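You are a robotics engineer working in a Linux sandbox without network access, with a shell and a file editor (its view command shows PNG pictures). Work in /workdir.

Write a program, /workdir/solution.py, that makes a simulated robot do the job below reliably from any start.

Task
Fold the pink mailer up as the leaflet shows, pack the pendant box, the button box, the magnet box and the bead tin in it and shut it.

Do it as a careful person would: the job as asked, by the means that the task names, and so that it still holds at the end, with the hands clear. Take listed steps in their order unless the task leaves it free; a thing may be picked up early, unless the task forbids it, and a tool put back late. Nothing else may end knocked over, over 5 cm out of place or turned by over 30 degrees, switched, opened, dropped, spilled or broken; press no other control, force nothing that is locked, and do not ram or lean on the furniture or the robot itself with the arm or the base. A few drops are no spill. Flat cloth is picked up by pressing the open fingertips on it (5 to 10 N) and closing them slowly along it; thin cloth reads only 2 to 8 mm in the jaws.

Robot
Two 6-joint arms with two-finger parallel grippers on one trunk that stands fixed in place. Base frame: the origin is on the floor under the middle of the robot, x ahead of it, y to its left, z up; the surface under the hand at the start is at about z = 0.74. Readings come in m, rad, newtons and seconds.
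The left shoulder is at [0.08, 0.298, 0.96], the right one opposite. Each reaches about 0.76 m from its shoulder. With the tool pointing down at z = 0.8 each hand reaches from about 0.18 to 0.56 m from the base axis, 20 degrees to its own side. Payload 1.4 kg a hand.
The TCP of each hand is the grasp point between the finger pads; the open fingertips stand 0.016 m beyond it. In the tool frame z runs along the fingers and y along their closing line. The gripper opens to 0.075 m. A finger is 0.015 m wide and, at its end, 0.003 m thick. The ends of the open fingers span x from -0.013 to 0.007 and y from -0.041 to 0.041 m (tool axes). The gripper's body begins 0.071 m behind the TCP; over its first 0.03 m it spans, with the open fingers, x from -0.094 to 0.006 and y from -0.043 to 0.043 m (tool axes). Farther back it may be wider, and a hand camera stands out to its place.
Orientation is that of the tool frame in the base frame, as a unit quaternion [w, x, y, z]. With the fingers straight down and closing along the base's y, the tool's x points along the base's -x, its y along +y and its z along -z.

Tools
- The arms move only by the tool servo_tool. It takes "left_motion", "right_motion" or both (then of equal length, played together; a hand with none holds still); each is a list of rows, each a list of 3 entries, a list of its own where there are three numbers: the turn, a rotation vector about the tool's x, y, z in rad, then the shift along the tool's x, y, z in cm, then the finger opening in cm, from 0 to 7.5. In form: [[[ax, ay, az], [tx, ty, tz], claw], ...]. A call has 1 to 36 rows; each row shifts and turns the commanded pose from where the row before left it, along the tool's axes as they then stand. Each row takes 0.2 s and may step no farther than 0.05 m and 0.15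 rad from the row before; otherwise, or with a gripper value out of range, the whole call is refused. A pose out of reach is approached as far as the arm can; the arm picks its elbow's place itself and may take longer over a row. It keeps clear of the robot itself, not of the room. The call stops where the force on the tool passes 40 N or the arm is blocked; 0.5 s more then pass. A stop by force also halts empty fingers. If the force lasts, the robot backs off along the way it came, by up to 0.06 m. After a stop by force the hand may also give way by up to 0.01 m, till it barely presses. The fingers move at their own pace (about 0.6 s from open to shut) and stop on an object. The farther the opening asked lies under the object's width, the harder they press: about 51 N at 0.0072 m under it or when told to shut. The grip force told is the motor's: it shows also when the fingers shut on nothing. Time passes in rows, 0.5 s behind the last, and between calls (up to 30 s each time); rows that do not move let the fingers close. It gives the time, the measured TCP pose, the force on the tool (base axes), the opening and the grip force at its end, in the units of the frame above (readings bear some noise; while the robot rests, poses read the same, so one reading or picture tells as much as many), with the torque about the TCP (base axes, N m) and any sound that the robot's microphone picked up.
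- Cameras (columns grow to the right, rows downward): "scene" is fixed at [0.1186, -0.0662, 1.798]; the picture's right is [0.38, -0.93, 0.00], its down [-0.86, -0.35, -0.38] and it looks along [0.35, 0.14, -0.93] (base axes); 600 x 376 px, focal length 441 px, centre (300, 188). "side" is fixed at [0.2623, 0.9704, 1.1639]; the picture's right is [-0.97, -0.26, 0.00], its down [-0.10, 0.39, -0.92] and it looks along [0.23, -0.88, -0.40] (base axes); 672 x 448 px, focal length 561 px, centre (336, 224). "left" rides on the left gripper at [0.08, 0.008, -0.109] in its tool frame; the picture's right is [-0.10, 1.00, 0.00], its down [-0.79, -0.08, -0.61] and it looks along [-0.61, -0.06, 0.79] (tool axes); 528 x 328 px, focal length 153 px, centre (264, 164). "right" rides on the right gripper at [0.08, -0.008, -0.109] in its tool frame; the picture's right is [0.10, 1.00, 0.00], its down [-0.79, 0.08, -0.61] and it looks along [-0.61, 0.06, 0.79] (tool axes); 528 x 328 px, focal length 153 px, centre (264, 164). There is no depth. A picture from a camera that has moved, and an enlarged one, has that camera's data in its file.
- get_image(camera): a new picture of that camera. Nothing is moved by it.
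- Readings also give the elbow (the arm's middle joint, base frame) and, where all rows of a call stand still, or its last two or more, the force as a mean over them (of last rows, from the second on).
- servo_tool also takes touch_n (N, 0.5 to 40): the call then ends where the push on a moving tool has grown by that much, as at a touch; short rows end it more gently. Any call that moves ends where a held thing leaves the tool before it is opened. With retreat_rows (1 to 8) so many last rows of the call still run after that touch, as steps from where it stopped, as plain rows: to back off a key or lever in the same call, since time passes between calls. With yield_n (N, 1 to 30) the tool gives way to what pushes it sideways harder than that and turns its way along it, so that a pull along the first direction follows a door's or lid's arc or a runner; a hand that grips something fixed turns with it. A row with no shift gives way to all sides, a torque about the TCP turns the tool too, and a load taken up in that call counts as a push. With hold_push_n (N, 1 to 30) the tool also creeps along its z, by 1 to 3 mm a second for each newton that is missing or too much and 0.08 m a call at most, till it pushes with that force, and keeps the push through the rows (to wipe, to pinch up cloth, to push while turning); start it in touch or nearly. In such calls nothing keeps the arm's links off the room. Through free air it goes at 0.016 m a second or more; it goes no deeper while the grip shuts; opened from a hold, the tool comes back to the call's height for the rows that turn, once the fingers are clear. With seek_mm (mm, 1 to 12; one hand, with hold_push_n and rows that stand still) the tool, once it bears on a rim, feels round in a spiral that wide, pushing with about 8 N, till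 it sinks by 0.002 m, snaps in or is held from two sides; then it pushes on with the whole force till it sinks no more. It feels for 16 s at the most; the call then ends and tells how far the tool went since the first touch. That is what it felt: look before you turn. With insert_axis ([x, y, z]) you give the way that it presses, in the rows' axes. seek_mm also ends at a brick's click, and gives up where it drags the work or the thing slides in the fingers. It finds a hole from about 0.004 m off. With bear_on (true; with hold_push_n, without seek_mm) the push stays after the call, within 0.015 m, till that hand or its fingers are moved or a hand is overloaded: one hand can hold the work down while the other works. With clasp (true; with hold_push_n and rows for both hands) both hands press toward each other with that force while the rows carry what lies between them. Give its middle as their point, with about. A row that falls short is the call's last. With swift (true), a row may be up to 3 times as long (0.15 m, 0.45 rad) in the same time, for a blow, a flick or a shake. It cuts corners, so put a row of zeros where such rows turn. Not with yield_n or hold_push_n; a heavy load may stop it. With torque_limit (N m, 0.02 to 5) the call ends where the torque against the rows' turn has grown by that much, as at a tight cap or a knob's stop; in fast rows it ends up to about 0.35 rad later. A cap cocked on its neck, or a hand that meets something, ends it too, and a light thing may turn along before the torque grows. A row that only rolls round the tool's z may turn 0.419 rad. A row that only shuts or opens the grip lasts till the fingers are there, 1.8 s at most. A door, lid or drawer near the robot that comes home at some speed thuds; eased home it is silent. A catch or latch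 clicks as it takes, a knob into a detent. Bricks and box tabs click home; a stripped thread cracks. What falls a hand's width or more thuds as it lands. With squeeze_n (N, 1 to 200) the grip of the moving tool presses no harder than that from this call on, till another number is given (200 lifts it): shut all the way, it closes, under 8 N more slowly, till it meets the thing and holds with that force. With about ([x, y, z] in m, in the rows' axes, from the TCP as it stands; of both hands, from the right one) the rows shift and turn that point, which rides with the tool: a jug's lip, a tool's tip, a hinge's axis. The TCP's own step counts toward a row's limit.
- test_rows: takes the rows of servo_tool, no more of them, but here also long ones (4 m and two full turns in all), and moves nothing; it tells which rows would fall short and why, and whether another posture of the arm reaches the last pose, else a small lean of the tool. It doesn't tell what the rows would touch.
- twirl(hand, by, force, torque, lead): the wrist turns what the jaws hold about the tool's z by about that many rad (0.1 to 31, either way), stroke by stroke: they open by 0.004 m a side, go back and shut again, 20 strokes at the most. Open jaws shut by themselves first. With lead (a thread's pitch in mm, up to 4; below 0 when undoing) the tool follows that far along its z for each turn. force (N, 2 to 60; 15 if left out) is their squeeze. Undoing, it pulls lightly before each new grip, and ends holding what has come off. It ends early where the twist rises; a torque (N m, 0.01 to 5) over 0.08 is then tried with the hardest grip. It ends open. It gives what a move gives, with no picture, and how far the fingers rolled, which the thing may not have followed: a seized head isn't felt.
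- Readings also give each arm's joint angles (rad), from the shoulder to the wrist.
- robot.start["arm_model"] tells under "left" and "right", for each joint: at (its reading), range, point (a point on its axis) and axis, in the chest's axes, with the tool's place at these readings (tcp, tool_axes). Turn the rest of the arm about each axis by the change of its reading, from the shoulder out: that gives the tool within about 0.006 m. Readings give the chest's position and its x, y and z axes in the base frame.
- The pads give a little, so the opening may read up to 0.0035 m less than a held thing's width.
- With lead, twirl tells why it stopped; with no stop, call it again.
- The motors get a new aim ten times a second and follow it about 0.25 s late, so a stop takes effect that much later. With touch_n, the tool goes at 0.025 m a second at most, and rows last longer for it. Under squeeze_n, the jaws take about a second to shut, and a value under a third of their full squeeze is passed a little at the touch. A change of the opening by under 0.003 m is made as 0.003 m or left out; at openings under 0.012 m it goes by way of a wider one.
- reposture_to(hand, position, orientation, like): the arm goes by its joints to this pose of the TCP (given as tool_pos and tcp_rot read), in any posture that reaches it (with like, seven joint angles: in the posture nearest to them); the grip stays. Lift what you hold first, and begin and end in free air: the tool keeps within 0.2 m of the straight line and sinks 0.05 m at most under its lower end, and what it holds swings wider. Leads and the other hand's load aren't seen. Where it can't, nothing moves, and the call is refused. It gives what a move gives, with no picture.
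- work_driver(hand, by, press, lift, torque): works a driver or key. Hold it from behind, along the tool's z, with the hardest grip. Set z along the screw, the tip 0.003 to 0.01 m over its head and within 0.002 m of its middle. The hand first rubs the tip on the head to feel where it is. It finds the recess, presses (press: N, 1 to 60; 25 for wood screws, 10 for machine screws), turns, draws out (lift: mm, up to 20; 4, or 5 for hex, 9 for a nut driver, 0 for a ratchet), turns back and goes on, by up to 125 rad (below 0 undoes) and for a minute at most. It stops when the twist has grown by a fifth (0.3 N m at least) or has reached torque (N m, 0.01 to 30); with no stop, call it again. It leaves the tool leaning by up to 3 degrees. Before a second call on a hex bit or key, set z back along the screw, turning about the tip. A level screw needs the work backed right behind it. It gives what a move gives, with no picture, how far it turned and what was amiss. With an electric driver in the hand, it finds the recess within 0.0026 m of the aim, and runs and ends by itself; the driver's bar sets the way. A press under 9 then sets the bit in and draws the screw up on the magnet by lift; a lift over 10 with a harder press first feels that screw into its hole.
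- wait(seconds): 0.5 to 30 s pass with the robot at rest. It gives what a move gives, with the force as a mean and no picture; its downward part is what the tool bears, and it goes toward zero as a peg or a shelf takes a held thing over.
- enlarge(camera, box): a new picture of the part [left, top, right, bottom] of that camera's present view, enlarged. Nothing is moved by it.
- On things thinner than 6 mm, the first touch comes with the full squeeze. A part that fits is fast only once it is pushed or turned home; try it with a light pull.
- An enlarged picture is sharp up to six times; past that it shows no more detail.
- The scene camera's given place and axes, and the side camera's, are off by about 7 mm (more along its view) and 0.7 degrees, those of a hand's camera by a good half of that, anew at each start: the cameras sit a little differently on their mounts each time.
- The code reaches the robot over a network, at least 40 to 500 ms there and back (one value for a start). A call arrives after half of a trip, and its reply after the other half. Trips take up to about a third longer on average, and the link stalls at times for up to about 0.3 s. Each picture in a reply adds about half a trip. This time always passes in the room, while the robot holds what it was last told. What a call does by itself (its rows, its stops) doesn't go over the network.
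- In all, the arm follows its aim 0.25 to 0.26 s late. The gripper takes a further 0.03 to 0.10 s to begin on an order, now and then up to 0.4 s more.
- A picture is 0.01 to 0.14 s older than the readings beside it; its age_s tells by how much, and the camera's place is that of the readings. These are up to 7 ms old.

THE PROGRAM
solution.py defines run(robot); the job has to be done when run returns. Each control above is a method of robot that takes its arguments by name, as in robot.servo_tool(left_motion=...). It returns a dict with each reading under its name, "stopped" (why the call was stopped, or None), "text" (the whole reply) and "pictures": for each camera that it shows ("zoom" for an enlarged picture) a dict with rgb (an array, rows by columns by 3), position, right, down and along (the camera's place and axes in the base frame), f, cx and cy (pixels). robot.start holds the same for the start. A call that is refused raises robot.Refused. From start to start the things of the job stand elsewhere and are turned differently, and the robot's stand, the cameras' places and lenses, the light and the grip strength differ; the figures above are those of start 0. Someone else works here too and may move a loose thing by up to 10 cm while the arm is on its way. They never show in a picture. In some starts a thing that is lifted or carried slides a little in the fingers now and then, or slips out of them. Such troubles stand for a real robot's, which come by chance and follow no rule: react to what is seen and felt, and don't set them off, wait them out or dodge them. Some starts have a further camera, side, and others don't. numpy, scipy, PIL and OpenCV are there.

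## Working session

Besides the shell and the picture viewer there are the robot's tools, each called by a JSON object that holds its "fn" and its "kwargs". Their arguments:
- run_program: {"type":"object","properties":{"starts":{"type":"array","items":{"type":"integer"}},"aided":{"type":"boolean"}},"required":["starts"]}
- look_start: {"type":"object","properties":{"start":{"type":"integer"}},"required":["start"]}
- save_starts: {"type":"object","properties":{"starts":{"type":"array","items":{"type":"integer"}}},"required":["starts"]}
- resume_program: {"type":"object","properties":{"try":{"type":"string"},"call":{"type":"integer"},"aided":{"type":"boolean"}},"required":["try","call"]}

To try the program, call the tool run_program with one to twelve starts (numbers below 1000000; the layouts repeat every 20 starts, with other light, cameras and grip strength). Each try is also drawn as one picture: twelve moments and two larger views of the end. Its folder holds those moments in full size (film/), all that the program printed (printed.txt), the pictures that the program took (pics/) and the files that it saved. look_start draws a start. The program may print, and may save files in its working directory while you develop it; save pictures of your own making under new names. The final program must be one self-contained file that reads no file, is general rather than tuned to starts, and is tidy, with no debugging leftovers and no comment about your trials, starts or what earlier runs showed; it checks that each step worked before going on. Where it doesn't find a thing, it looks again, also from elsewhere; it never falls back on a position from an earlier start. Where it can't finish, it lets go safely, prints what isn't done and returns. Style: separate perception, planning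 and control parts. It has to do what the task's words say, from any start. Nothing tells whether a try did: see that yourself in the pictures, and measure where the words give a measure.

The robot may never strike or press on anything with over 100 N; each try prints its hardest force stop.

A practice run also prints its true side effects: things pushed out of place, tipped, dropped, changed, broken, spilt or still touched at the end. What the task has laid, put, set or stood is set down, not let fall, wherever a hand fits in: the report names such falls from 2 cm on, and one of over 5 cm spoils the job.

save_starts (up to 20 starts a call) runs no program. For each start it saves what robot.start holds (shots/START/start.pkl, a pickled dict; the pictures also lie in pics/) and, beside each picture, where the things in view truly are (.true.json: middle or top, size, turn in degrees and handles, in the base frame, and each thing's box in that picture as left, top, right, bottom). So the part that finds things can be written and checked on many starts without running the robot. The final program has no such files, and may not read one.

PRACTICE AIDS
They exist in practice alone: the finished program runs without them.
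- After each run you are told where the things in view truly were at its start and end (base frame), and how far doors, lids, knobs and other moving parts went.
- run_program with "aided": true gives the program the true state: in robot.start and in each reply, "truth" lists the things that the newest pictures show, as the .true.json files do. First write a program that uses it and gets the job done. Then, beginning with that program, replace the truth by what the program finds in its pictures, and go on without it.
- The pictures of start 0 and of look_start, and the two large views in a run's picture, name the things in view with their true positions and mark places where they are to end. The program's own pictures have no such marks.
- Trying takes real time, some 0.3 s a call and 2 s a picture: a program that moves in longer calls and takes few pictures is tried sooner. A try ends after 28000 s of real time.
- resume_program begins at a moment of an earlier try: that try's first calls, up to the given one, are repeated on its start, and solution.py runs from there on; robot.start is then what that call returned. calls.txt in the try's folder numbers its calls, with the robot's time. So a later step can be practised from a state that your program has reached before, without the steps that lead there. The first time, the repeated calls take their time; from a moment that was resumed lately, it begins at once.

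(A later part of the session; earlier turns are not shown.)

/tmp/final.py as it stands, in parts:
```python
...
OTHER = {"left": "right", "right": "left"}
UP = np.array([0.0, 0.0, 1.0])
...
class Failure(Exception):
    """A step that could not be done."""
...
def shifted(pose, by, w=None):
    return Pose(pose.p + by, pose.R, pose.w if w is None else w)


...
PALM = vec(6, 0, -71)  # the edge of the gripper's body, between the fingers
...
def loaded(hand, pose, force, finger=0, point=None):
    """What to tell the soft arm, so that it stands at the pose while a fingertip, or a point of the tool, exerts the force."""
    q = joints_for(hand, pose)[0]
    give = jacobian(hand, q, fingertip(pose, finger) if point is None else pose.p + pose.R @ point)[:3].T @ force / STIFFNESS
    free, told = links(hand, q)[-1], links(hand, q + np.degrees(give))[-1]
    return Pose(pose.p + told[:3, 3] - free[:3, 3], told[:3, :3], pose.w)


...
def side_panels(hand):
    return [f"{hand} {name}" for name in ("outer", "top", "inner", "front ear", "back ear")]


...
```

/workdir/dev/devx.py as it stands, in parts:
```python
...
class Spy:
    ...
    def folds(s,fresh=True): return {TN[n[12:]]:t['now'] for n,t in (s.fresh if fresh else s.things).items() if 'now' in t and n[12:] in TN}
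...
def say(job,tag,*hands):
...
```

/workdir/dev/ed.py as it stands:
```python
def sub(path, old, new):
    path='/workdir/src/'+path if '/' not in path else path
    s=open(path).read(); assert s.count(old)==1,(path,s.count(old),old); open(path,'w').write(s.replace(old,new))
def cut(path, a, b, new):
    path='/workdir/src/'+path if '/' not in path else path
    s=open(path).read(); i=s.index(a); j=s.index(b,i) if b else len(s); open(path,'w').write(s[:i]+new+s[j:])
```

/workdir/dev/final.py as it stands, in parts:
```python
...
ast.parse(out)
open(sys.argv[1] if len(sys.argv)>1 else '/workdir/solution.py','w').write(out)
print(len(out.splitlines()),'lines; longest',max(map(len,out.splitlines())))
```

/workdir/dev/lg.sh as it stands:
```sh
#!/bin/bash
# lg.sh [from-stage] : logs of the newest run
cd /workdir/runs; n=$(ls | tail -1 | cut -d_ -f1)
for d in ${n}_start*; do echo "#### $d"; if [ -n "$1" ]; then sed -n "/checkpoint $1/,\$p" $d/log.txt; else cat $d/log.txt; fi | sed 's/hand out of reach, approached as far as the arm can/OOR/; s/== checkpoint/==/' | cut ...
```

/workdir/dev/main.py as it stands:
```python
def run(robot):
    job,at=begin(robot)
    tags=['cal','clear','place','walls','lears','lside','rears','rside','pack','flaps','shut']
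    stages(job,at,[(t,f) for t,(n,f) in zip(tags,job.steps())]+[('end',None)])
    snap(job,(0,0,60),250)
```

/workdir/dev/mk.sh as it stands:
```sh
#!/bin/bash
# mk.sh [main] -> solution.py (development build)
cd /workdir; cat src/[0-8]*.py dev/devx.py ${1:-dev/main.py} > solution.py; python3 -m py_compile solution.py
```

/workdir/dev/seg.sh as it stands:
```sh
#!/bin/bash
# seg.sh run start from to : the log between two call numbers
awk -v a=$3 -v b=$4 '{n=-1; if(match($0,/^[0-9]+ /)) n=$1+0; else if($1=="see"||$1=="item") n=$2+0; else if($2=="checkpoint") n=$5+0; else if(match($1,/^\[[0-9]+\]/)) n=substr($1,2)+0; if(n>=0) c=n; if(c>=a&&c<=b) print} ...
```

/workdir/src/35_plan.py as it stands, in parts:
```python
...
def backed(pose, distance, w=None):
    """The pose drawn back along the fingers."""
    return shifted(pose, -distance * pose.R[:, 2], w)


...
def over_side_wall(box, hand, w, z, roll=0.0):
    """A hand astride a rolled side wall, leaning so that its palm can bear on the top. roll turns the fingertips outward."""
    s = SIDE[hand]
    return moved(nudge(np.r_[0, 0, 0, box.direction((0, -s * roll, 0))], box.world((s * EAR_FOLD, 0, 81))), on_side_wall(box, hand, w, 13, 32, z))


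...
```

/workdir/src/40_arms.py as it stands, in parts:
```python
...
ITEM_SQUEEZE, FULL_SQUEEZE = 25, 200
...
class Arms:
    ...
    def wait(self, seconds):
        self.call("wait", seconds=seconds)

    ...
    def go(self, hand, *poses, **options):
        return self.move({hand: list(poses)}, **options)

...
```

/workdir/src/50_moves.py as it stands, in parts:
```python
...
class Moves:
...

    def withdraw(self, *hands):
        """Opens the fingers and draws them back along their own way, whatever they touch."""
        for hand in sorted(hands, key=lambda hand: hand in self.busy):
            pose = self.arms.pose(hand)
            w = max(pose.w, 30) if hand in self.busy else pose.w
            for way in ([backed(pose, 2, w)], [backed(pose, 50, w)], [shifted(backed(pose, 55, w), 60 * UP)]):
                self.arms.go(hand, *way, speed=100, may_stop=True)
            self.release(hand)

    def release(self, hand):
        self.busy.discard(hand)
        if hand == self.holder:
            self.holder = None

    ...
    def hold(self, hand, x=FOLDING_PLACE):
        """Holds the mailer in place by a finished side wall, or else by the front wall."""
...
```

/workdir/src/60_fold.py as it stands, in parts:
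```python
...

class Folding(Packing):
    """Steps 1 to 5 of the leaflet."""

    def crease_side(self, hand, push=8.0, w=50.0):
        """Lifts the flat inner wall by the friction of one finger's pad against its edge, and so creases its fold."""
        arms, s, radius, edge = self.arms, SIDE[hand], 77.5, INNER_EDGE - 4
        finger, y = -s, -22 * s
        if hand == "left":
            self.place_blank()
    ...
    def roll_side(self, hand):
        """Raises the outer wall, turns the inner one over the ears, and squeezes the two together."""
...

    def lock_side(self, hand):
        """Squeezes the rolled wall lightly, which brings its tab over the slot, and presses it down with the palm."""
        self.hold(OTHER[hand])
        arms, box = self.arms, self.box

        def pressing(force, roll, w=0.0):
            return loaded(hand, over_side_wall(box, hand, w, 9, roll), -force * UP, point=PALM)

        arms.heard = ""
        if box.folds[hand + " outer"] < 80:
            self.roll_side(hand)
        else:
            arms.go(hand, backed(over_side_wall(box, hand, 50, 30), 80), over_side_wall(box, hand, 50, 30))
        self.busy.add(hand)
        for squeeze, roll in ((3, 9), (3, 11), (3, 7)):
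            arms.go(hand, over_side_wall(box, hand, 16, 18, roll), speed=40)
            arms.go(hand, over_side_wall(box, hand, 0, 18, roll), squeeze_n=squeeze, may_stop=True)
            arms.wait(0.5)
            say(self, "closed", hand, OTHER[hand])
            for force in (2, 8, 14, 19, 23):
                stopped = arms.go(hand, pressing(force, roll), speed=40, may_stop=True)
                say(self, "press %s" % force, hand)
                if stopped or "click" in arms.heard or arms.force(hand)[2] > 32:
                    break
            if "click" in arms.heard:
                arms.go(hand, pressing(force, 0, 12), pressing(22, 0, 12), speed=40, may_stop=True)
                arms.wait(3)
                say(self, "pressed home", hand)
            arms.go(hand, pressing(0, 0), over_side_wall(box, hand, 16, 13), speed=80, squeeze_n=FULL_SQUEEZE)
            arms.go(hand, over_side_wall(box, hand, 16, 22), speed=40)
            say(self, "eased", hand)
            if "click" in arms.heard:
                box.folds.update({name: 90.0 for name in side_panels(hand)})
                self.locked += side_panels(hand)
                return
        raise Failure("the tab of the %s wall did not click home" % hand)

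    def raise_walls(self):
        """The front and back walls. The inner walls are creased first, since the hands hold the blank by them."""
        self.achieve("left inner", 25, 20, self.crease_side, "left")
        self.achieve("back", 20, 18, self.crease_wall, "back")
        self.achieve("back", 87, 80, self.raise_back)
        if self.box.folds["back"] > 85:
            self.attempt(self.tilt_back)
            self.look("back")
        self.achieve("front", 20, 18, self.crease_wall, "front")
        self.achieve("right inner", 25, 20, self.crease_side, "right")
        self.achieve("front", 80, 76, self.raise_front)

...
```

{"fn": "resume_program", "kwargs": {"try": "runs/071_start19", "call": 423, "aided": true}}

```text
start 19: the program ran to its end; ended at 778 s after 23 calls; force stops 0; side effects: order box left side is still touched; order box left inner is still touched; picture: runs/072_start19/film.png
truly, at the start (base frame, m): pink mailer middle [0.479, 0.053, 0.741], turned 123.0 degrees; pendant box middle [0.289, 0.254, 0.748], turned 78.0 degrees; pink mailer inside top [0.476, 0.051, 0.743], turned 123.0 degrees; button box middle [0.438, 0.367, 0.748], turned 40.0 degrees; magnet box middle [0.379, -0.226, 0.748], turned -54.0 degrees; bead tin middle [0.279, -0.307, 0.748], turned -95.0 degrees; pink mailer tuck flap middle [0.258, -0.09, 0.741], turned to -0.0 degrees (shut 90.0, open 0.0); pink mailer left lid wing middle [0.385, -0.128, 0.741], turned to 0.0 degrees (shut 90.0, open 0.0); pink mailer lid middle [0.329, -0.044, 0.741], turned to -0.0 degrees (shut 90.0, open 0.0); pink mailer left back ear middle [0.461, -0.081, 0.741], turned to 0.0 degrees (shut 90.0, open 0.0); pink mailer back wall middle [0.403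, 0.004, 0.741], turned to -0.0 degrees (shut 90.0, open 0.0); pink mailer right lid wing middle [0.276, 0.041, 0.741], turned to 0.0 degrees (shut 90.0, open 0.0); pink mailer right back ear middle [0.349, 0.091, 0.741], turned to 0.0 degrees (shut 90.0, open 0.0); pink mailer right inner wall middle [0.368, 0.225, 0.741], turned to 0.0 degrees (shut 90.0, open 0.0); pink mailer right wall top middle [0.39, 0.19, 0.741], turned to 0.0 degrees (shut 90.0, open 0.0); pink mailer right outer wall middle [0.413, 0.155, 0.741], turned to -0.0 degrees (shut 90.0, open 0.0)
truly, at the end (base frame, m): pink mailer middle [0.438, -0.005, 0.742], turned -91.0 degrees; pendant box middle [0.525, 0.422, 0.748], turned 104.0 degrees; pink mailer inside top [0.442, -0.005, 0.743], turned -91.0 degrees; button box middle [0.438, 0.367, 0.748], turned 40.0 degrees; magnet box middle [0.447, -0.389, 0.748], turned -80.0 degrees; bead tin middle [0.34, -0.405, 0.748], turned -114.0 degrees; pink mailer left inner wall middle [0.439, 0.071, 0.781], turned to 91.1 degrees (shut 90.0, open 0.0); pink mailer left outer wall middle [0.439, 0.078, 0.781], turned to 89.7 degrees (shut 90.0, open 0.0); pink mailer left back ear middle [0.468, 0.074, 0.779], turned to 89.5 degrees (shut 90.0, open 0.0); pink mailer left wall top middle [0.439, 0.075, 0.819], turned to 89.3 degrees (shut 90.0, open 0.0); pink mailer left front ear middle [0.411, 0.075, 0.779], turned to 89.5 degrees (shut 90.0, open 0.0); pink mailer back wall middle [0.49, -0.007, 0.78], turned to 89.0 degrees (shut 90.0, open 0.0); pink mailer front wall middle [0.386, -0.004, 0.78], turned to 90.4 degrees (shut 90.0, open 0.0); pink mailer left lid wing middle [0.494, 0.094, 0.868], turned to 0.3 degrees (shut 90.0, open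 0.0); pink mailer lid middle [0.492, -0.007, 0.869], turned to -1.4 degrees (shut 90.0, open 0.0); pink mailer right inner wall middle [0.436, -0.082, 0.781], turned to 85.9 degrees (shut 90.0, open 0.0)
truly, parts that move: pink mailer tuck flap turns from 90 (shut) to 0 (open) degrees: -0 at the start, -0 to 0.6 on the way, 0.5 at the end; pink mailer left lid wing turns from 90 (shut) to 0 (open) degrees: 0 at the start, 0 to 1.5 on the way, 0.3 at the end; pink mailer lid turns from 90 (shut) to 0 (open) degrees: -0 at the start, -1.4 to 2.2 on the way, -1.4 at the end; pink mailer left back ear turns from 90 (shut) to 0 (open) degrees: 0 at the start, -56.6 to 159 on the way, 89.5 at the end; pink mailer back wall turns from 90 (shut) to 0 (open) degrees: -0 at the start, -0.5 to 155.9 on the way, 89 at the end; pink mailer right lid wing turns from 90 (shut) to 0 (open) degrees: 0 at the start, -0.7 to 0.2 on the way, -0.7 at the end; pink mailer right back ear turns from 90 (shut) to 0 (open) degrees: 0 at the start, -56.6 to 160.5 on the way, 89.5 at the end; pink mailer right inner wall turns from 90 (shut) to 0 (open) degrees: 0 at the start, -0.1 to 137.3 on the way, 85.9 at the end
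```

```bash
cd /workdir && dev/lg.sh | cut -c1-190 | head -50
```

```text
#### 072_start19
resumed at rside-lockside423 423
== rside call 423 t738
== rside-lockside423 call 423 t738
425 t742 scoop |r 124,-11,41 lag 0,0,-3 F 1,1,2 w61 |l -78,14,38 lag 5,1,2 F -1,0,-1 w9 | RT=4 RO=77 RFE=91 RI=48
426 t745 scooped |r 79,8,63 lag -7,-4,1 F 5,1,1 w67 |l -79,13,39 lag 16,3,4 F -5,-1,-3 w9 |box 0,4,5 +3 t2 | RT=10 RI=78 RO=90
   [428] stopped in row 3 (right hand): the held thing left the tool; the commanded pose is now the measured one
429 t751 rolled |r 74,16,27 lag 0,-2,-2 F 2,-2,2 w14 att -0.9,33,0 told -1.0,32,0 palm 75,-34,98 |l -80,13,38 lag 5,1,1 F 0,1,0 w9 |box -1,1,2 +1 t0 | RI=125 RBE=90 RT=49
432 t756 closed |r 81,16,21 lag 8,-3,-2 F -3,0,5 w13 att 6.9,33,-0 told 9.0,32,0 palm 73,-34,91 |l -79,13,37 lag 4,1,2 F 1,2,-1 w9 |box -1,0,2 +1 t0 | RI=120 RT=60
433 t757 press 2 |r 82,16,18 lag 10,-5,-10 F -3,-4,22 w13 att 6.9,33,-0 told 9.1,32,0 palm 74,-34,88 |box -1,0,2 +1 t0 | RI=116 RT=64
434 t758 press 8 |r 82,16,17 lag 12,-10,-14 F -2,-6,26 w13 att 7.3,33,-1 told 9.4,31,0 palm 73,-35,87 |box -1,0,2 +1 t0 | RI=107 RT=73
   [435] heard: click
435 t759 press 14 |r 84,15,14 lag 13,-15,-16 F -3,-6,26 w14 att 7.8,33,-1 told 9.7,30,0 palm 74,-35,85 |box -1,0,2 +1 t0 | RI=99 RT=81
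   [436] stopped in row 3 (right hand): the held thing left the tool; the commanded pose is now the measured one
438 t767 pressed home |r 82,12,7 lag 14,-23,-17 F -4,-5,37 w13 att 0.3,32,-0 told 3.2,27,0 palm 81,-38,79 |box -1,0,2 +1 t0 | LI=91 RI=87 RT=93
440 t771 eased |r 81,12,17 lag -1,1,5 F -2,1,1 w16 att -0.2,31,0 told -0.0,32,0 palm 81,-36,89 |box 0,0,2 +1 t0 | 
   see 445 (436,-1,-90.8) sc 0.75 miss [-1.3 -0.2] 0.2 RI=90/86
== pack call 445 t776
```

```bash
cd /workdir && sed -n 459,472p runs/071_start19/calls.txt | cut -c1-220; dev/seg.sh 071 19 466 490 200; dev/seg.sh 070 15 345 362 200; ls runs/071_start19/film
```

```text
459 793.6 s servo_tool
460 795.1 s servo_tool
461 796.8 s servo_tool
462 798.1 s servo_tool
463 799.6 s servo_tool
464 801.4 s servo_tool
465 803.0 s servo_tool
466 805.2 s servo_tool
467 807.7 s servo_tool
468 810.6 s servo_tool
469 811.0 s enlarge
470 811.5 s enlarge
471 812.1 s enlarge
472 842.0 s get_image
   [466] stopped in row 7 (left hand): the held thing left the tool
   see 471 (424,7,-88.3) sc 0.07 miss [203.9 -84.7] 7.7 FW=65/90 BW=74/89 LO=90/52 LT=90/-5 LI=90/161 RFE=-1/90 RBE=0/90 RO=1/90 RT=38/60 RI=0/120
   see 475 (424,-158,-147.1) sc 0.02 miss [88.8 -8.7] 66.4 FW=-0/90 BW=101/89 LW=-10/0 LO=90/52 LT=90/-5 LI=90/161 RFE=60/90 RBE=-20/90 RW=34/-1 RO=63/90 RT=38/60 RI=15/120
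   see 479 (423,7,-88.2) sc 0.07 miss [203.9 -84.5] 7.6 FW=65/90 BW=74/89 LO=90/52 LT=90/-5 LI=90/161 RFE=-1/90 RBE=5/90 RO=1/90 RT=38/60 RI=0/120
   see 483 (421,-157,-148.3) sc 0.02 miss [87.  -3.7] 67.7 FW=0/90 BW=97/89 LID=4/-1 TK=-7/0 LW=-10/0 LO=90/52 LT=90/-5 LI=90/161 RFE=60/90 RBE=-20/90 RW=34/-1 RO=63/90 RT=38/60 RI=14/120
   see 487 (433,1,-93.0) sc 0.05 miss [263.4 -50.1] 4.3 FW=36/91 BW=58/85 TK=-10/0 LW=58/0 LO=90/52 LT=90/-5 LI=90/161 RFE=40/89 RBE=20/89 RW=10/1 RO=25/50 RI=-0/73
345 t638 press 14 |l -79,16,14 lag -14,-18,-17 F 0,-4,28 w9 |box 3,2,3 -1 t1 | 
346 t639 press 19 |l -80,14,10 lag -15,-22,-17 F 0,-5,28 w9 |box 3,2,3 -1 t1 | 
347 t641 press 23 |l -81,13,9 lag -17,-25,-19 F 0,-4,28 w9 |box 3,2,3 -1 t1 | 
349 t644 eased |l -78,14,21 lag -2,-1,1 F 2,1,0 w16 |box -2,-2,3 -1 t1 | LI=107 LT=67
PRINT Drawing back: the tab of the left wall did not click home
   see 359 (429,4,-89.8) sc 0.76 miss [ 0.6 -1.6] -0.4 LO=52/51 LI=77/74
== lockside359
361 t676 gripped |r 62,-53,45 lag 0,0,-1 F 1,0,2 w2 |box 1,-3,2 -0 t0 | BW=86
   w 2.2
00_0s.png
01_29s.png
02_70s.png
03_120s.png
04_172s.png
05_243s.png
06_346s.png
07_487s.png
08_636s.png
09_784s.png
10_933s.png
11_1042s.png
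```

```bash
cd /workdir && cat > /tmp/e.py <<'EOF'
import sys; sys.path.insert(0,'dev')
from ed import *
cut('src/60_fold.py','    def lock_side(self, hand):','    def raise_walls(self):','''    def lock_side(self, hand):
        """Presses the rolled wall down with the palm. The hand is rolled, so that only its inner fingertip holds the tab over the slot."""
        self.hold(OTHER[hand])
        arms, box = self.arms, self.box

        def pressing(force, roll, w=0.0):
            return loaded(hand, over_side_wall(box, hand, w, 9, roll), -force * UP, point=PALM)

        if box.folds[hand + " outer"] < 80:
            arms.heard = ""
            self.roll_side(hand)
        else:
            arms.go(hand, backed(over_side_wall(box, hand, 50, 30), 80), over_side_wall(box, hand, 50, 30))
        self.busy.add(hand)
        for roll in ROLLS:
            arms.go(hand, over_side_wall(box, hand, 20, 18, roll), speed=40)
            arms.go(hand, over_side_wall(box, hand, 0, 18, roll), squeeze_n=3, may_stop=True)
            arms.wait(0.5)
            say(self, "closed", hand, OTHER[hand])
            for force in (2, 8, 14, 19, 23):
                stopped = arms.go(hand, pressing(force, roll), speed=40, may_stop=True)
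                say(self, "press %s" % force, hand)
                if stopped or "click" in arms.heard or arms.force(hand)[2] > 32:
                    break
            arms.wait(1)
            clicked = "click" in arms.heard
            if clicked:
                arms.go(hand, pressing(force, 0, 12), pressing(20, 0, 12), speed=40, may_stop=True)
                arms.wait(3)
                say(self, "pressed home", hand)
            arms.go(hand, pressing(0, 0), over_side_wall(box, hand, 16, 13), speed=80, squeeze_n=FULL_SQUEEZE)
            arms.go(hand, over_side_wall(box, hand, 16, 22), speed=40)
            say(self, "eased", hand)
            if clicked:
                box.folds.update({name: 90.0 for name in side_panels(hand)})
                self.locked += side_panels(hand)
                return
        raise Failure("the tab of the %s wall did not click home" % hand)

''')
sub('src/60_fold.py','class Folding(Packing):','ROLLS = (5,)\nclass Folding(Packing):')
cut('src/50_moves.py','    def withdraw(self, *hands):','    def release(','''    def withdraw(self, *hands):
        """Opens the fingers and draws them back along their own way, whatever they touch. The hand that holds goes last."""
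        for hand in sorted(hands, key=lambda hand: (hand == self.holder, hand in self.busy)):
            pose = self.arms.pose(hand)
            w = max(pose.w, 36) if hand in self.busy else pose.w
            for way in ([backed(pose, 2, w)], [backed(pose, 70, w)], [shifted(backed(pose, 75, w), 50 * UP)]):
                self.arms.go(hand, *way, speed=100, may_stop=True)
                say(self, "withdrew", hand)
            self.release(hand)

''')
sub('src/60_fold.py','for roll in ROLLS:','for roll in ((0,) if hand == "right" and not hasattr(self, "once") else (9.5, 11, 8)):\n            self.once = 1')
sub('src/60_fold.py','ROLLS = (5,)\n','')
EOF
python3 /tmp/e.py && dev/mk.sh
```

```text
(no output)
```

{"fn": "resume_program", "kwargs": {"try": "runs/071_start19", "call": 423, "aided": true}}

```text
start 19: the program ran to its end; ended at 778 s after 23 calls; force stops 0; side effects: order box left side is still touched; order box left inner is still touched; picture: runs/073_start19/film.png
truly, at the start (base frame, m): pink mailer middle [0.479, 0.053, 0.741], turned 123.0 degrees; pendant box middle [0.289, 0.254, 0.748], turned 78.0 degrees; pink mailer inside top [0.476, 0.051, 0.743], turned 123.0 degrees; button box middle [0.438, 0.367, 0.748], turned 40.0 degrees; magnet box middle [0.379, -0.226, 0.748], turned -54.0 degrees; bead tin middle [0.279, -0.307, 0.748], turned -95.0 degrees; pink mailer tuck flap middle [0.258, -0.09, 0.741], turned to -0.0 degrees (shut 90.0, open 0.0); pink mailer left lid wing middle [0.385, -0.128, 0.741], turned to 0.0 degrees (shut 90.0, open 0.0); pink mailer lid middle [0.329, -0.044, 0.741], turned to -0.0 degrees (shut 90.0, open 0.0); pink mailer left back ear middle [0.461, -0.081, 0.741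], turned to 0.0 degrees (shut 90.0, open 0.0); pink mailer back wall middle [0.403, 0.004, 0.741], turned to -0.0 degrees (shut 90.0, open 0.0); pink mailer right lid wing middle [0.276, 0.041, 0.741], turned to 0.0 degrees (shut 90.0, open 0.0); pink mailer right back ear middle [0.349, 0.091, 0.741], turned to 0.0 degrees (shut 90.0, open 0.0); pink mailer right inner wall middle [0.368, 0.225, 0.741], turned to 0.0 degrees (shut 90.0, open 0.0); pink mailer right wall top middle [0.39, 0.19, 0.741], turned to 0.0 degrees (shut 90.0, open 0.0); pink mailer right outer wall middle [0.413, 0.155, 0.741], turned to -0.0 degrees (shut 90.0, open 0.0)
truly, at the end (base frame, m): pink mailer middle [0.438, -0.007, 0.742], turned -91.0 degrees; pendant box middle [0.525, 0.422, 0.748], turned 104.0 degrees; pink mailer inside top [0.442, -0.007, 0.744], turned -91.0 degrees; button box middle [0.438, 0.367, 0.748], turned 40.0 degrees; magnet box middle [0.447, -0.389, 0.748], turned -80.0 degrees; bead tin middle [0.34, -0.405, 0.748], turned -114.0 degrees; pink mailer left inner wall middle [0.44, 0.07, 0.781], turned to 90.7 degrees (shut 90.0, open 0.0); pink mailer left outer wall middle [0.44, 0.076, 0.781], turned to 89.7 degrees (shut 90.0, open 0.0); pink mailer left wall top middle [0.44, 0.073, 0.819], turned to 89.7 degrees (shut 90.0, open 0.0); pink mailer left front ear middle [0.411, 0.074, 0.779], turned to 89.5 degrees (shut 90.0, open 0.0); pink mailer back wall middle [0.49, -0.008, 0.781], turned to 89.1 degrees (shut 90.0, open 0.0); pink mailer front wall middle [0.387, -0.006, 0.78], turned to 90.4 degrees (shut 90.0, open 0.0); pink mailer left lid wing middle [0.495, 0.092, 0.868], turned to 0.3 degrees (shut 90.0, open 0.0); pink mailer lid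 middle [0.493, -0.008, 0.869], turned to -1.5 degrees (shut 90.0, open 0.0); pink mailer right inner wall middle [0.436, -0.083, 0.781], turned to 88.3 degrees (shut 90.0, open 0.0); pink mailer right back ear middle [0.465, -0.088, 0.779], turned to 89.5 degrees (shut 90.0, open 0.0)
truly, parts that move: pink mailer tuck flap turns from 90 (shut) to 0 (open) degrees: -0 at the start, -0 to -0 on the way, -0 at the end; pink mailer left lid wing turns from 90 (shut) to 0 (open) degrees: 0 at the start, 0 to 0.3 on the way, 0.3 at the end; pink mailer lid turns from 90 (shut) to 0 (open) degrees: -0 at the start, -1.5 to -0 on the way, -1.5 at the end; pink mailer left back ear turns from 90 (shut) to 0 (open) degrees: 0 at the start, 0 to 89.9 on the way, 89.5 at the end; pink mailer back wall turns from 90 (shut) to 0 (open) degrees: -0 at the start, -0 to 89.1 on the way, 89.1 at the end; pink mailer right lid wing turns from 90 (shut) to 0 (open) degrees: 0 at the start, -0.8 to 0 on the way, -0.8 at the end; pink mailer right back ear turns from 90 (shut) to 0 (open) degrees: 0 at the start, 0 to 94 on the way, 89.5 at the end; pink mailer right inner wall turns from 90 (shut) to 0 (open) degrees: 0 at the start, 0 to 136.9 on the way, 88.3 at the end
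```

```bash
cd /workdir && dev/lg.sh | cut -c1-170 | sed 's/; the commanded.*//' | tail -n +8 | head -50
```

```text
429 t751 rolled |r 72,15,28 lag 1,0,-3 F 2,-3,5 w17 att -0.9,32,-0 told -1.0,32,0 palm 73,-35,100 |l -80,13,38 lag 4,1,2 F -1,0,-1 w9 |box -1,1,2 +1 t0 | RI=126 RBE=90 RT
432 t755 closed |r 75,16,22 lag 5,-3,-4 F 0,0,3 w16 att -0.9,33,-0 told 0.0,32,-0 palm 76,-35,92 |l -79,13,38 lag 3,1,2 F -1,1,0 w9 |box -1,1,2 +1 t0 | RI=125 RT=48
433 t757 press 2 |r 79,16,18 lag 2,-5,-10 F 1,-5,22 w9 att 0.1,33,0 told 0.3,32,0 palm 79,-35,88 |box -1,1,2 +1 t0 | RI=112 RT=68
434 t758 press 8 |r 79,16,16 lag 7,-11,-15 F -1,-6,28 w9 att 0.3,33,-0 told 1.2,30,0 palm 79,-35,87 |box -1,1,2 +1 t0 | RI=103 RT=77
   [435] heard: click
435 t759 press 14 |r 81,14,13 lag 10,-16,-16 F -1,-4,29 w9 att 0.7,33,-0 told 2.0,29,0 palm 80,-36,84 |box -1,1,2 +1 t0 | RI=98 RT=82
438 t766 pressed home |r 81,13,11 lag 14,-23,-20 F -2,-4,28 w12 att 0.4,33,-0 told 2.9,27,0 palm 80,-37,82 |box -1,2,2 +1 t0 | RI=89 RT=91
440 t770 eased |r 80,13,21 lag -1,0,1 F 0,0,0 w16 att 0.2,32,0 told 0.0,32,-0 palm 80,-37,93 |box 0,2,2 +1 t0 | 
   see 445 (436,-2,-91.0) sc 0.76 miss [-0.6 -0.6] 0.4 
== pack call 445 t775
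```

```bash
cd /workdir && cat > /tmp/e.py <<'EOF'
import sys; sys.path.insert(0,'dev')
from ed import *
sub('src/60_fold.py','for roll in ((0,) if hand == "right" and not hasattr(self, "once") else (9.5, 11, 8)):\n            self.once = 1','for roll in (10, 13, 8):')
EOF
python3 /tmp/e.py && dev/mk.sh && python3 - <<'EOF'
s=open('/workdir/solution.py').read()
s=s.replace('for roll in (10, 13, 8):','self.once = getattr(self, "once", 0) + 1\n        for roll in (13, 10, 8) if self.once > 1 else (5,):').replace('for force in (2, 8, 14, 19, 23):','for force in (2, 8, 14, 19, 23) if self.once > 1 else (-6,):')
open('/workdir/solution.py','w').write(s)
EOF
```

```text
(no output)
```

{"fn": "resume_program", "kwargs": {"try": "runs/071_start19", "call": 423, "aided": true}}

```text
start 19: the program ran to its end; ended at 825 s after 52 calls; force stops 0; side effects: order box left side is still touched; order box left inner is still touched; picture: runs/074_start19/film.png
truly, at the start (base frame, m): pink mailer middle [0.479, 0.053, 0.741], turned 123.0 degrees; pendant box middle [0.289, 0.254, 0.748], turned 78.0 degrees; pink mailer inside top [0.476, 0.051, 0.743], turned 123.0 degrees; button box middle [0.438, 0.367, 0.748], turned 40.0 degrees; magnet box middle [0.379, -0.226, 0.748], turned -54.0 degrees; bead tin middle [0.279, -0.307, 0.748], turned -95.0 degrees; pink mailer tuck flap middle [0.258, -0.09, 0.741], turned to -0.0 degrees (shut 90.0, open 0.0); pink mailer left lid wing middle [0.385, -0.128, 0.741], turned to 0.0 degrees (shut 90.0, open 0.0); pink mailer lid middle [0.329, -0.044, 0.741], turned to -0.0 degrees (shut 90.0, open 0.0); pink mailer left back ear middle [0.461, -0.081, 0.741], turned to 0.0 degrees (shut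 90.0, open 0.0); pink mailer back wall middle [0.403, 0.004, 0.741], turned to -0.0 degrees (shut 90.0, open 0.0); pink mailer right lid wing middle [0.276, 0.041, 0.741], turned to 0.0 degrees (shut 90.0, open 0.0); pink mailer right back ear middle [0.349, 0.091, 0.741], turned to 0.0 degrees (shut 90.0, open 0.0); pink mailer right inner wall middle [0.368, 0.225, 0.741], turned to 0.0 degrees (shut 90.0, open 0.0); pink mailer right wall top middle [0.39, 0.19, 0.741], turned to 0.0 degrees (shut 90.0, open 0.0); pink mailer right outer wall middle [0.413, 0.155, 0.741], turned to -0.0 degrees (shut 90.0, open 0.0)
truly, at the end (base frame, m): pink mailer middle [0.434, -0.015, 0.742], turned -93.0 degrees; pendant box middle [0.525, 0.422, 0.748], turned 104.0 degrees; pink mailer inside top [0.438, -0.015, 0.743], turned -93.0 degrees; button box middle [0.438, 0.367, 0.748], turned 40.0 degrees; magnet box middle [0.447, -0.389, 0.748], turned -80.0 degrees; bead tin middle [0.34, -0.405, 0.748], turned -114.0 degrees; pink mailer left inner wall middle [0.438, 0.062, 0.782], turned to 92.4 degrees (shut 90.0, open 0.0); pink mailer left outer wall middle [0.438, 0.069, 0.781], turned to 89.7 degrees (shut 90.0, open 0.0); pink mailer left front ear middle [0.41, 0.066, 0.779], turned to 89.5 degrees (shut 90.0, open 0.0); pink mailer left wall top middle [0.438, 0.065, 0.819], turned to 88.0 degrees (shut 90.0, open 0.0); pink mailer back wall middle [0.486, -0.017, 0.78], turned to 89.0 degrees (shut 90.0, open 0.0); pink mailer front wall middle [0.383, -0.012, 0.78], turned to 90.3 degrees (shut 90.0, open 0.0); pink mailer left lid wing middle [0.494, 0.083, 0.867], turned to 0.2 degrees (shut 90.0, open 0.0); pink mailer lid middle [0.489, -0.017, 0.869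], turned to -1.4 degrees (shut 90.0, open 0.0); pink mailer right inner wall middle [0.431, -0.091, 0.781], turned to 85.7 degrees (shut 90.0, open 0.0); pink mailer right back ear middle [0.46, -0.096, 0.779], turned to 89.5 degrees (shut 90.0, open 0.0)
truly, parts that move: pink mailer tuck flap turns from 90 (shut) to 0 (open) degrees: -0 at the start, -0 to -0 on the way, -0 at the end; pink mailer left lid wing turns from 90 (shut) to 0 (open) degrees: 0 at the start, 0 to 0.3 on the way, 0.2 at the end; pink mailer lid turns from 90 (shut) to 0 (open) degrees: -0 at the start, -1.4 to -0 on the way, -1.4 at the end; pink mailer left back ear turns from 90 (shut) to 0 (open) degrees: 0 at the start, 0 to 89.9 on the way, 89.5 at the end; pink mailer back wall turns from 90 (shut) to 0 (open) degrees: -0 at the start, -0 to 89 on the way, 89 at the end; pink mailer right lid wing turns from 90 (shut) to 0 (open) degrees: 0 at the start, -1.3 to 0 on the way, -1.3 at the end; pink mailer right back ear turns from 90 (shut) to 0 (open) degrees: 0 at the start, 0 to 94 on the way, 89.5 at the end; pink mailer right inner wall turns from 90 (shut) to 0 (open) degrees: 0 at the start, 0 to 137.6 on the way, 85.7 at the end
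Drawing back: the tab of the right wall did not click home
```

```bash
cd /workdir && dev/lg.sh | sed 's/; the commanded.*//; s/ told [^ ]* palm [^ ]*//' | cut -c1-170 | tail -n +8 | head -50
```

```text
429 t750 rolled |r 73,18,29 lag 2,-5,-4 F 0,-2,4 w14 att -1.3,33,0 |l -80,13,38 lag 6,0,1 F -1,1,-1 w9 |box -2,3,2 +2 t0 | RI=124 RBE=90 RT=50
432 t755 closed |r 78,15,21 lag 7,-2,-3 F 1,-3,5 w17 att 3.7,33,0 |l -77,12,37 lag 3,1,2 F 0,1,-1 w9 |box 1,-1,2 +1 t0 | 
433 t756 press -6 |r 79,17,20 lag 3,2,-5 F 0,-5,14 w13 att 3.8,33,0 |box 0,0,2 +1 t0 | RI=121 RT=56
436 t761 eased |r 78,15,23 lag 2,-2,-1 F -2,2,-1 w16 att 0.0,32,-0 |box 1,-1,2 +1 t0 | RI=119 RT=54
PRINT Drawing back: the tab of the right wall did not click home
437 t762 withdrew |r 76,14,24 lag 1,0,1 F 0,-1,0 w36 |box 3,-2,2 +0 t0 | RI=115 RFE=89 RT=48
438 t764 withdrew |r 78,-21,81 lag -1,-2,1 F 0,1,-1 w36 |box 9,-5,4 -1 t2 | RT=34 RI=86 RO=84
439 t766 withdrew |r 79,-26,135 lag -2,1,1 F 0,2,0 w36 |box 8,-5,4 -1 t1 | RI=75
440 t767 withdrew |l -73,11,38 lag 0,-1,1 F 0,1,1 w36 |box 7,-4,1 +0 t0 | 
441 t769 withdrew |l -73,-38,87 lag -2,-1,-1 F 1,2,-1 w36 |box 7,-4,1 +0 t0 | RT=32
442 t770 withdrew |l -75,-42,140 lag 0,1,0 F -1,0,-1 w36 |box 7,-4,1 +0 t0 | 
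   see 446 (433,-6,-92.3) sc 0.70 miss [-0.2 -0.3] 0.6 RBE=95/89 RO=51/51 RT=38/32 RI=70/75
== rside-lockside446 call 446 t772
448 t782 gripped |l -79,12,38 lag -1,0,0 F 0,1,0 w9 |box 2,0,2 -0 t0 | LI=92
   w 8.6
   see 451 (433,-8,-92.4) sc 0.74 miss [-0.7  0. ] -0.3 RBE=95/89 RT=38/32 RI=69/75
453 t789 scoop |r 124,-11,38 lag 0,1,1 F 0,1,-2 w62 |l -76,12,39 lag 0,1,1 F 0,0,0 w9 |box 3,-1,3 -0 t1 | RO=52
454 t792 scooped |r 82,0,58 lag -8,5,7 F 4,-3,0 w68 |l -76,14,41 lag 10,1,2 F -3,0,0 w9 |box 2,3,5 +1 t1 | RO=90
456 t796 rolled |r 73,13,27 lag 3,1,-2 F 0,-1,3 w16 att -1.8,32,-0 |l -82,12,39 lag 1,1,0 F 0,1,-2 w9 |box -3,0,2 -0 t0 | RI=124 LT=88 RT=49
459 t800 closed |r 83,15,21 lag 11,-2,-2 F -1,-1,3 w17 att 10.1,33,-0 |l -81,12,39 lag 1,1,0 F 1,2,0 w9 | RI=120 RT=60
460 t801 press 2 |r 84,15,18 lag 13,-3,-9 F -1,-7,21 w17 att 10.4,33,-0 | RI=117 RT=63
461 t802 press 8 |r 85,15,17 lag 14,-8,-13 F -4,-7,27 w17 att 10.5,33,-1 | RI=111 RT=69
462 t803 press 14 |r 85,14,15 lag 15,-12,-15 F -4,-8,27 w17 att 10.5,33,-1 | RI=101 RT=79
   [463] heard: click
463 t804 press 19 |r 87,12,12 lag 15,-14,-15 F -5,-7,28 w17 att 10.9,33,-1 | RI=98 RT=82
   [465] stopped in row 3 (right hand): the held thing left the tool
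467 t814 pressed home |r 82,11,8 lag 13,-21,-16 F -4,-7,34 w12 att 0.8,32,-1 |box -1,-1,2 +1 t0 | RI=85 RT=94
469 t817 eased |r 81,12,17 lag -1,1,5 F -2,1,-1 w16 att -0.2,32,0 |box -1,0,2 +1 t0 | 
   see 474 (433,-10,-92.3) sc 0.75 miss [-0.6 -0.9] -0.4 RI=90/86
== pack call 474 t822
```

```bash
cd /workdir && sed -i 's/for roll in (10, 13, 8):/for roll in (10, 12, 7):/' src/60_fold.py && dev/mk.sh && echo end > dev/stop
cat src/70_close.py
```

```text
class Closing(Folding):
    """Steps 6 and 7 of the leaflet."""

    def hold_tuck(self, hand):
        """Holds the lid by its tuck flap, with the other hand free."""
        if hand not in self.busy:
            self.grip(hand, on_tuck(self.box, hand), 50, 45)
        if OTHER[hand] in self.busy:
            self.let_go(OTHER[hand])

    def fold_wing(self, hand, goal=163.0):
        """Sweeps a wing round with one finger, by opening and shutting the hand, while the other finger backs the lid."""
        self.hold_tuck(OTHER[hand])
        arms, box = self.arms, self.box
        start = box.folds[hand + " wing"]
        ready = round_wing(box, hand, start, 14)
        arms.go(hand, offset(box, backed(ready, 65), (0, -40, 0)), backed(ready, 45), ready)
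        moving(self, hand + " wing")
        for angles in (np.linspace(start, 90, 7), np.linspace(105, goal, 5)):
            arms.go(hand, *[round_wing(box, hand, a) for a in angles], speed=50)
            say(self, "wing %d" % angles[-1], (hand, SIDE[hand]), OTHER[hand])
        arms.wait(4)
        say(self, "dwelt", hand)
        clear = round_wing(box, hand, 80)
        arms.go(hand, *[round_wing(box, hand, a) for a in (145, 125, 105)], clear, backed(clear, 60), speed=100)
        box.folds[hand + " wing"] = 98
        moving(self)

    def press_rim(self, hand, force=14):
        pose = on_rim(self.box, hand)
        if hand not in self.busy:
            self.arms.go(hand, shifted(backed(pose, 70), 20 * UP), shifted(pose, 10 * UP))
            self.arms.settle(hand, shifted(pose, 10 * UP))
            self.arms.go(hand, pose, speed=50)
        self.busy.add(hand)
        self.arms.go(hand, loaded(hand, pose, -force * UP), speed=50)
        say(self, "rim", hand)

    def fold_tuck(self, hand, goal=101.0):
        if hand not in self.busy:
            self.grip(hand, on_tuck(self.box, hand), 50, 45)
        self.press_rim(OTHER[hand])
        arms, box = self.arms, self.box
        now = box.folds["lid"], box.folds["tuck"]
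        moving(self, "back")
        arms.go(hand, *[on_tuck(with_lid(box, *folds), hand) for folds in np.linspace(now, (-20, goal), 8)[1:]], speed=100)
        arms.wait(4)
        say(self, "tuck", hand, OTHER[hand])
        arms.go(hand, *[on_tuck(with_lid(box, *folds), hand) for folds in ((-12, 80), (-5, 62))], speed=100)
        self.let_go(hand, depth=45)
        box.folds.update({"lid": -3, "tuck": 57})
        moving(self)

    def shut_lid(self, hand):
        """Squeezes the tuck toward the lid till its tip has passed behind the front wall, then presses the lid down."""
        self.press_rim(OTHER[hand])
        arms, box = self.arms, self.box
        ready = over_ridge(box, hand, 8, 12)
        arms.go(hand, offset(box, backed(ready, 40), (0, -10, 15)), ready)
        moving(self, "back")
        states = [(box.folds["lid"], box.folds["tuck"], 8), (2, 85, 2), (10, 107, -2), (36, 109, 15), (59, 108, 30)]
        for first, last in zip(states, states[1:]):
            arms.go(hand, *[over_ridge(with_lid(box, lid, tuck), hand, tilt) for lid, tuck, tilt in np.linspace(first, last, 4)[1:]], speed=60)
            say(self, "ridge %s" % (last,), (hand, SIDE[hand]), OTHER[hand])
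        self.press_lid(hand, 62, 66, 70, 77, 84, 90)

    def press_again(self, hand):
        self.press_rim(OTHER[hand])
        self.arms.go(hand, *[shifted(on_lid(self.box, hand, 77), z * UP) for z in (70, 25)])
        self.press_lid(hand, 77, 84, 90)

    def press_lid(self, hand, *angles):
        for lid, force in [(lid, 2 + (lid - 62) / 14) for lid in angles] + [(90, 8)]:
            self.arms.go(hand, self.exerting(hand, on_lid(self.box, hand, lid), force * vec(0, -cos(lid), -sin(lid)), -SIDE[hand]), speed=50)
            say(self, "down %s" % lid, (hand, -SIDE[hand]))
        self.arms.wait(4)
        say(self, "pressed", (hand, -SIDE[hand]))
        self.box.folds.update({"lid": 90, "tuck": 90})
        self.lift_off(*HANDS, height=70)

    def bend_flaps(self):
        self.look()
        self.achieve("right wing", 86, 78, self.fold_wing, "right")
        self.achieve("left wing", 86, 78, self.fold_wing, "left")
        self.achieve("tuck", 45, 35, self.fold_tuck, "right")

    def shut(self):
        """A lid that is nearly down is pressed again; one that has sprung up is opened by its tuck flap for another try."""
        for _ in range(4):
            if 20 < self.box.folds["lid"] < 70:
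                self.attempt(self.fold_tuck, "right")
                self.look("lid", "tuck")
                self.bend_flaps()
            self.attempt(self.shut_lid if self.box.folds["lid"] < 70 else self.press_again, "right")
            self.look("lid")
            if self.box.folds["lid"] >= 85:
                return
        raise Failure("the lid stays at %.0f degrees" % self.box.folds["lid"])
```

{"fn": "run_program", "kwargs": {"starts": [39,45,46,47,48,49,50,51,56,60], "aided": true}}

```text
start 39: the program ran to its end; ended at 939 s after 606 calls; force stops 1, the hardest at 43 N; side effects: none; picture: runs/075_start39/film.png
truly, at the start (base frame, m): pink mailer middle [0.479, 0.053, 0.741], turned 123.0 degrees; pendant box middle [0.289, 0.254, 0.748], turned 78.0 degrees; pink mailer inside top [0.476, 0.051, 0.743], turned 123.0 degrees; button box middle [0.438, 0.367, 0.748], turned 40.0 degrees; magnet box middle [0.379, -0.226, 0.748], turned -54.0 degrees; bead tin middle [0.279, -0.307, 0.748], turned -95.0 degrees; pink mailer right wall top middle [0.39, 0.19, 0.741], turned to 0.0 degrees (shut 90.0, open 0.0); pink mailer right inner wall middle [0.368, 0.225, 0.741], turned to 0.0 degrees (shut 90.0, open 0.0); pink mailer right outer wall middle [0.413, 0.155, 0.741], turned to -0.0 degrees (shut 90.0, open 0.0); pink mailer right back ear middle [0.349, 0.091, 0.741], turned to 0.0 degrees (shut 90.0, open 0.0); pink mailer tuck flap middle [0.258, -0.09, 0.741], turned to -0.0 degrees (shut 90.0, open 0.0); pink mailer right front ear middle [0.497, 0.187, 0.741], turned to -0.0 degrees (shut 90.0, open 0.0); pink mailer lid middle [0.329, -0.044, 0.741], turned to -0.0 degrees (shut 90.0, open 0.0); pink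 mailer right lid wing middle [0.276, 0.041, 0.741], turned to 0.0 degrees (shut 90.0, open 0.0); pink mailer back wall middle [0.403, 0.004, 0.741], turned to -0.0 degrees (shut 90.0, open 0.0); pink mailer left lid wing middle [0.385, -0.128, 0.741], turned to 0.0 degrees (shut 90.0, open 0.0)
truly, at the end (base frame, m): pink mailer middle [0.414, 0.003, 0.741], turned -91.0 degrees; pendant box middle [0.412, 0.008, 0.751], turned 89.0 degrees; pink mailer inside top [0.418, 0.003, 0.743], turned -91.0 degrees; button box middle [0.408, 0.008, 0.766], turned -1.0 degrees; magnet box middle [0.412, 0.008, 0.782], turned -91.0 degrees; bead tin middle [0.41, 0.008, 0.797], turned -94.0 degrees; pink mailer left wall top middle [0.415, 0.083, 0.819], turned to 90.0 degrees (shut 90.0, open 0.0); pink mailer right wall top middle [0.413, -0.077, 0.818], turned to 91.9 degrees (shut 90.0, open 0.0); pink mailer left front ear middle [0.386, 0.084, 0.779], turned to 89.9 degrees (shut 90.0, open 0.0); pink mailer left outer wall middle [0.415, 0.087, 0.78], turned to 89.7 degrees (shut 90.0, open 0.0); pink mailer left inner wall middle [0.415, 0.08, 0.781], turned to 89.4 degrees (shut 90.0, open 0.0); pink mailer left lid wing middle [0.418, 0.073, 0.788], turned to 93.9 degrees (shut 90.0, open 0.0); pink mailer right front ear middle [0.384, -0.076, 0.779], turned to 89.5 degrees (shut 90.0, open 0.0); pink mailer right outer wall middle [0.413, -0.08, 0.78], turned to 89.7 degrees (shut 90.0, open 0.0); pink mailer left back ear middle [0.443, 0.083, 0.778], turned to 89.9 degrees (shut 90.0, open 0.0); pink mailer right inner wall middle [0.413, -0.073, 0.781], turned to 87.5 degrees (shut 90.0, open 0.0)
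truly, parts that move: pink mailer right wall top turns from 90 (shut) to 0 (open) degrees: 0 at the start, -0.1 to 94.2 on the way, 91.9 at the end; pink mailer right inner wall turns from 90 (shut) to 0 (open) degrees: 0 at the start, 0 to 137.2 on the way, 87.5 at the end; pink mailer right outer wall turns from 90 (shut) to 0 (open) degrees: -0 at the start, -0.6 to 90.4 on the way, 89.7 at the end; pink mailer right back ear turns from 90 (shut) to 0 (open) degrees: 0 at the start, -63.2 to 156.4 on the way, 89.5 at the end; pink mailer tuck flap turns from 90 (shut) to 0 (open) degrees: -0 at the start, -0 to 114.7 on the way, 88.2 at the end; pink mailer right front ear turns from 90 (shut) to 0 (open) degrees: -0 at the start, -33.9 to 161.1 on the way, 89.5 at the end; pink mailer lid turns from 90 (shut) to 0 (open) degrees: -0 at the start, -9.5 to 91.5 on the way, 91.5 at the end; pink mailer right lid wing turns from 90 (shut) to 0 (open) degrees: 0 at the start, -1.5 to 163.2 on the way, 94.4 at the end

start 45: the program ran to its end; ended at 914 s after 553 calls; force stops 0; side effects: none; picture: runs/075_start45/film.png
truly, at the start (base frame, m): pink mailer middle [0.423, -0.032, 0.741], turned -96.0 degrees; pendant box middle [0.632, 0.16, 0.748], turned -98.0 degrees; pink mailer inside top [0.427, -0.032, 0.743], turned -96.0 degrees; button box middle [0.475, 0.319, 0.748], turned -107.0 degrees; magnet box middle [0.453, -0.412, 0.748], turned -133.0 degrees; bead tin middle [0.314, -0.251, 0.748], turned 121.0 degrees; pink mailer right inner wall middle [0.399, -0.235, 0.741], turned to 0.0 degrees (shut 90.0, open 0.0); pink mailer right wall top middle [0.404, -0.194, 0.741], turned to 0.0 degrees (shut 90.0, open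 0.0); pink mailer right outer wall middle [0.409, -0.153, 0.741], turned to -0.0 degrees (shut 90.0, open 0.0); pink mailer left front ear middle [0.346, 0.081, 0.741], turned to -0.0 degrees (shut 90.0, open 0.0); pink mailer right front ear middle [0.323, -0.124, 0.741], turned to -0.0 degrees (shut 90.0, open 0.0); pink mailer right back ear middle [0.499, -0.144, 0.741], turned to 0.0 degrees (shut 90.0, open 0.0); pink mailer left outer wall middle [0.436, 0.09, 0.741], turned to -0.0 degrees (shut 90.0, open 0.0); pink mailer front wall middle [0.334, -0.021, 0.741], turned to -0.0 degrees (shut 90.0, open 0.0); pink mailer left wall top middle [0.441, 0.131, 0.741], turned to 0.0 degrees (shut 90.0, open 0.0); pink mailer left inner wall middle [0.446, 0.172, 0.741], turned to 0.0 degrees (shut 90.0, open 0.0)
truly, at the end (base frame, m): pink mailer middle [0.409, 0.012, 0.741], turned -92.0 degrees; pendant box middle [0.409, 0.016, 0.751], turned -91.0 degrees; pink mailer inside top [0.413, 0.012, 0.743], turned -92.0 degrees; button box middle [0.405, 0.017, 0.766], turned -92.0 degrees; magnet box middle [0.405, 0.012, 0.782], turned -92.0 degrees; bead tin middle [0.406, 0.013, 0.797], turned 109.0 degrees; pink mailer left wall top middle [0.412, 0.092, 0.819], turned to 86.3 degrees (shut 90.0, open 0.0); pink mailer right wall top middle [0.405, -0.068, 0.818], turned to 90.7 degrees (shut 90.0, open 0.0); pink mailer left front ear middle [0.383, 0.093, 0.779], turned to 89.5 degrees (shut 90.0, open 0.0); pink mailer left outer wall middle [0.412, 0.095, 0.78], turned to 89.7 degrees (shut 90.0, open 0.0); pink mailer right front ear middle [0.376, -0.067, 0.779], turned to 89.5 degrees (shut 90.0, open 0.0); pink mailer right outer wall middle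 [0.405, -0.071, 0.78], turned to 89.7 degrees (shut 90.0, open 0.0); pink mailer left inner wall middle [0.411, 0.088, 0.781], turned to 93.1 degrees (shut 90.0, open 0.0); pink mailer left lid wing middle [0.414, 0.082, 0.788], turned to 93.9 degrees (shut 90.0, open 0.0); pink mailer right inner wall middle [0.406, -0.064, 0.781], turned to 88.8 degrees (shut 90.0, open 0.0); pink mailer right lid wing middle [0.409, -0.058, 0.788], turned to 94.0 degrees (shut 90.0, open 0.0)
truly, parts that move: pink mailer right inner wall turns from 90 (shut) to 0 (open) degrees: 0 at the start, -0.1 to 137 on the way, 88.8 at the end; pink mailer right wall top turns from 90 (shut) to 0 (open) degrees: 0 at the start, -0.8 to 92 on the way, 90.7 at the end; pink mailer right outer wall turns from 90 (shut) to 0 (open) degrees: -0 at the start, -0.8 to 90.4 on the way, 89.7 at the end; pink mailer left front ear turns from 90 (shut) to 0 (open) degrees: -0 at the start, -46.3 to 157 on the way, 89.5 at the end; pink mailer right front ear turns from 90 (shut) to 0 (open) degrees: -0 at the start, -46.3 to 166.5 on the way, 89.5 at the end; pink mailer right back ear turns from 90 (shut) to 0 (open) degrees: 0 at the start, -60.4 to 157 on the way, 89.5 at the end; pink mailer left outer wall turns from 90 (shut) to 0 (open) degrees: -0 at the start, -0.5 to 90.4 on the way, 89.7 at the end; pink mailer front wall turns from 90 (shut) to 0 (open) degrees: -0 at the start, -0 to 153.3 on the way, 89.3 at the end

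start 46: the program ran to its end; ended at 1236 s after 645 calls; force stops 1, the hardest at 42 N; side effects: none; picture: runs/075_start46/film.png
truly, at the start (base frame, m): pink mailer middle [0.338, -0.009, 0.741], turned -88.0 degrees; pendant box middle [0.331, 0.31, 0.748], turned -82.0 degrees; pink mailer inside top [0.342, -0.008, 0.743], turned -88.0 degrees; button box middle [0.439, 0.269, 0.748], turned 50.0 degrees; magnet box middle [0.295, -0.321, 0.748], turned 90.0 degrees; bead tin middle [0.217, -0.218, 0.748], turned -86.0 degrees; pink mailer left outer wall middle [0.332, 0.113, 0.741], turned to -0.0 degrees (shut 90.0, open 0.0); pink mailer left wall top middle [0.33, 0.155, 0.741], turned to 0.0 degrees (shut 90.0, open 0.0); pink mailer left front ear middle [0.245, 0.09, 0.741], turned to -0.0 degrees (shut 90.0, open 0.0); pink mailer left inner wall middle [0.329, 0.196, 0.741], turned to 0.0 degrees (shut 90.0, open 0.0); pink mailer left back ear middle [0.422, 0.098, 0.741], turned to 0.0 degrees (shut 90.0, open 0.0); pink mailer front wall middle [0.248, -0.013, 0.741], turned to -0.0 degrees (shut 90.0, open 0.0); pink mailer right outer wall middle [0.343, -0.13, 0.741], turned to -0.0 degrees (shut 90.0, open 0.0); pink mailer right wall top middle [0.345, -0.172, 0.741], turned to 0.0 degrees (shut 90.0, open 0.0); pink mailer right front ear middle [0.254, -0.115, 0.741], turned to -0.0 degrees (shut 90.0, open 0.0); pink mailer back wall middle [0.428, -0.005, 0.741], turned to -0.0 degrees (shut 90.0, open 0.0)
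truly, at the end (base frame, m): pink mailer middle [0.405, 0.006, 0.741], turned -88.0 degrees; pendant box middle [0.404, 0.007, 0.751], turned -88.0 degrees; pink mailer inside top [0.409, 0.006, 0.743], turned -88.0 degrees; button box middle [0.398, 0.007, 0.766], turned 2.0 degrees; magnet box middle [0.403, 0.002, 0.782], turned 92.0 degrees; bead tin middle [0.398, 0.001, 0.797], turned -80.0 degrees; pink mailer left wall top middle [0.403, 0.086, 0.819], turned to 82.0 degrees (shut 90.0, open 0.0); pink mailer right wall top middle [0.407, -0.074, 0.818], turned to 91.5 degrees (shut 90.0, open 0.0); pink mailer left front ear middle [0.374, 0.085, 0.779], turned to 89.6 degrees (shut 90.0, open 0.0); pink mailer left outer wall middle [0.403, 0.089, 0.78], turned to 89.7 degrees (shut 90.0, open 0.0); pink mailer left inner wall middle [0.403, 0.082, 0.782], turned to 97.4 degrees (shut 90.0, open 0.0); pink mailer right front ear middle [0.378, -0.075, 0.779], turned to 89.5 degrees (shut 90.0, open 0.0); pink mailer right outer wall middle [0.408, -0.078, 0.78], turned to 89.7 degrees (shut 90.0, open 0.0); pink mailer left lid wing middle [0.406, 0.075, 0.788], turned to 96.1 degrees (shut 90.0, open 0.0); pink mailer left back ear middle [0.431, 0.086, 0.778], turned to 90.0 degrees (shut 90.0, open 0.0); pink mailer right inner wall middle [0.407, -0.071, 0.781], turned to 87.9 degrees (shut 90.0, open 0.0)
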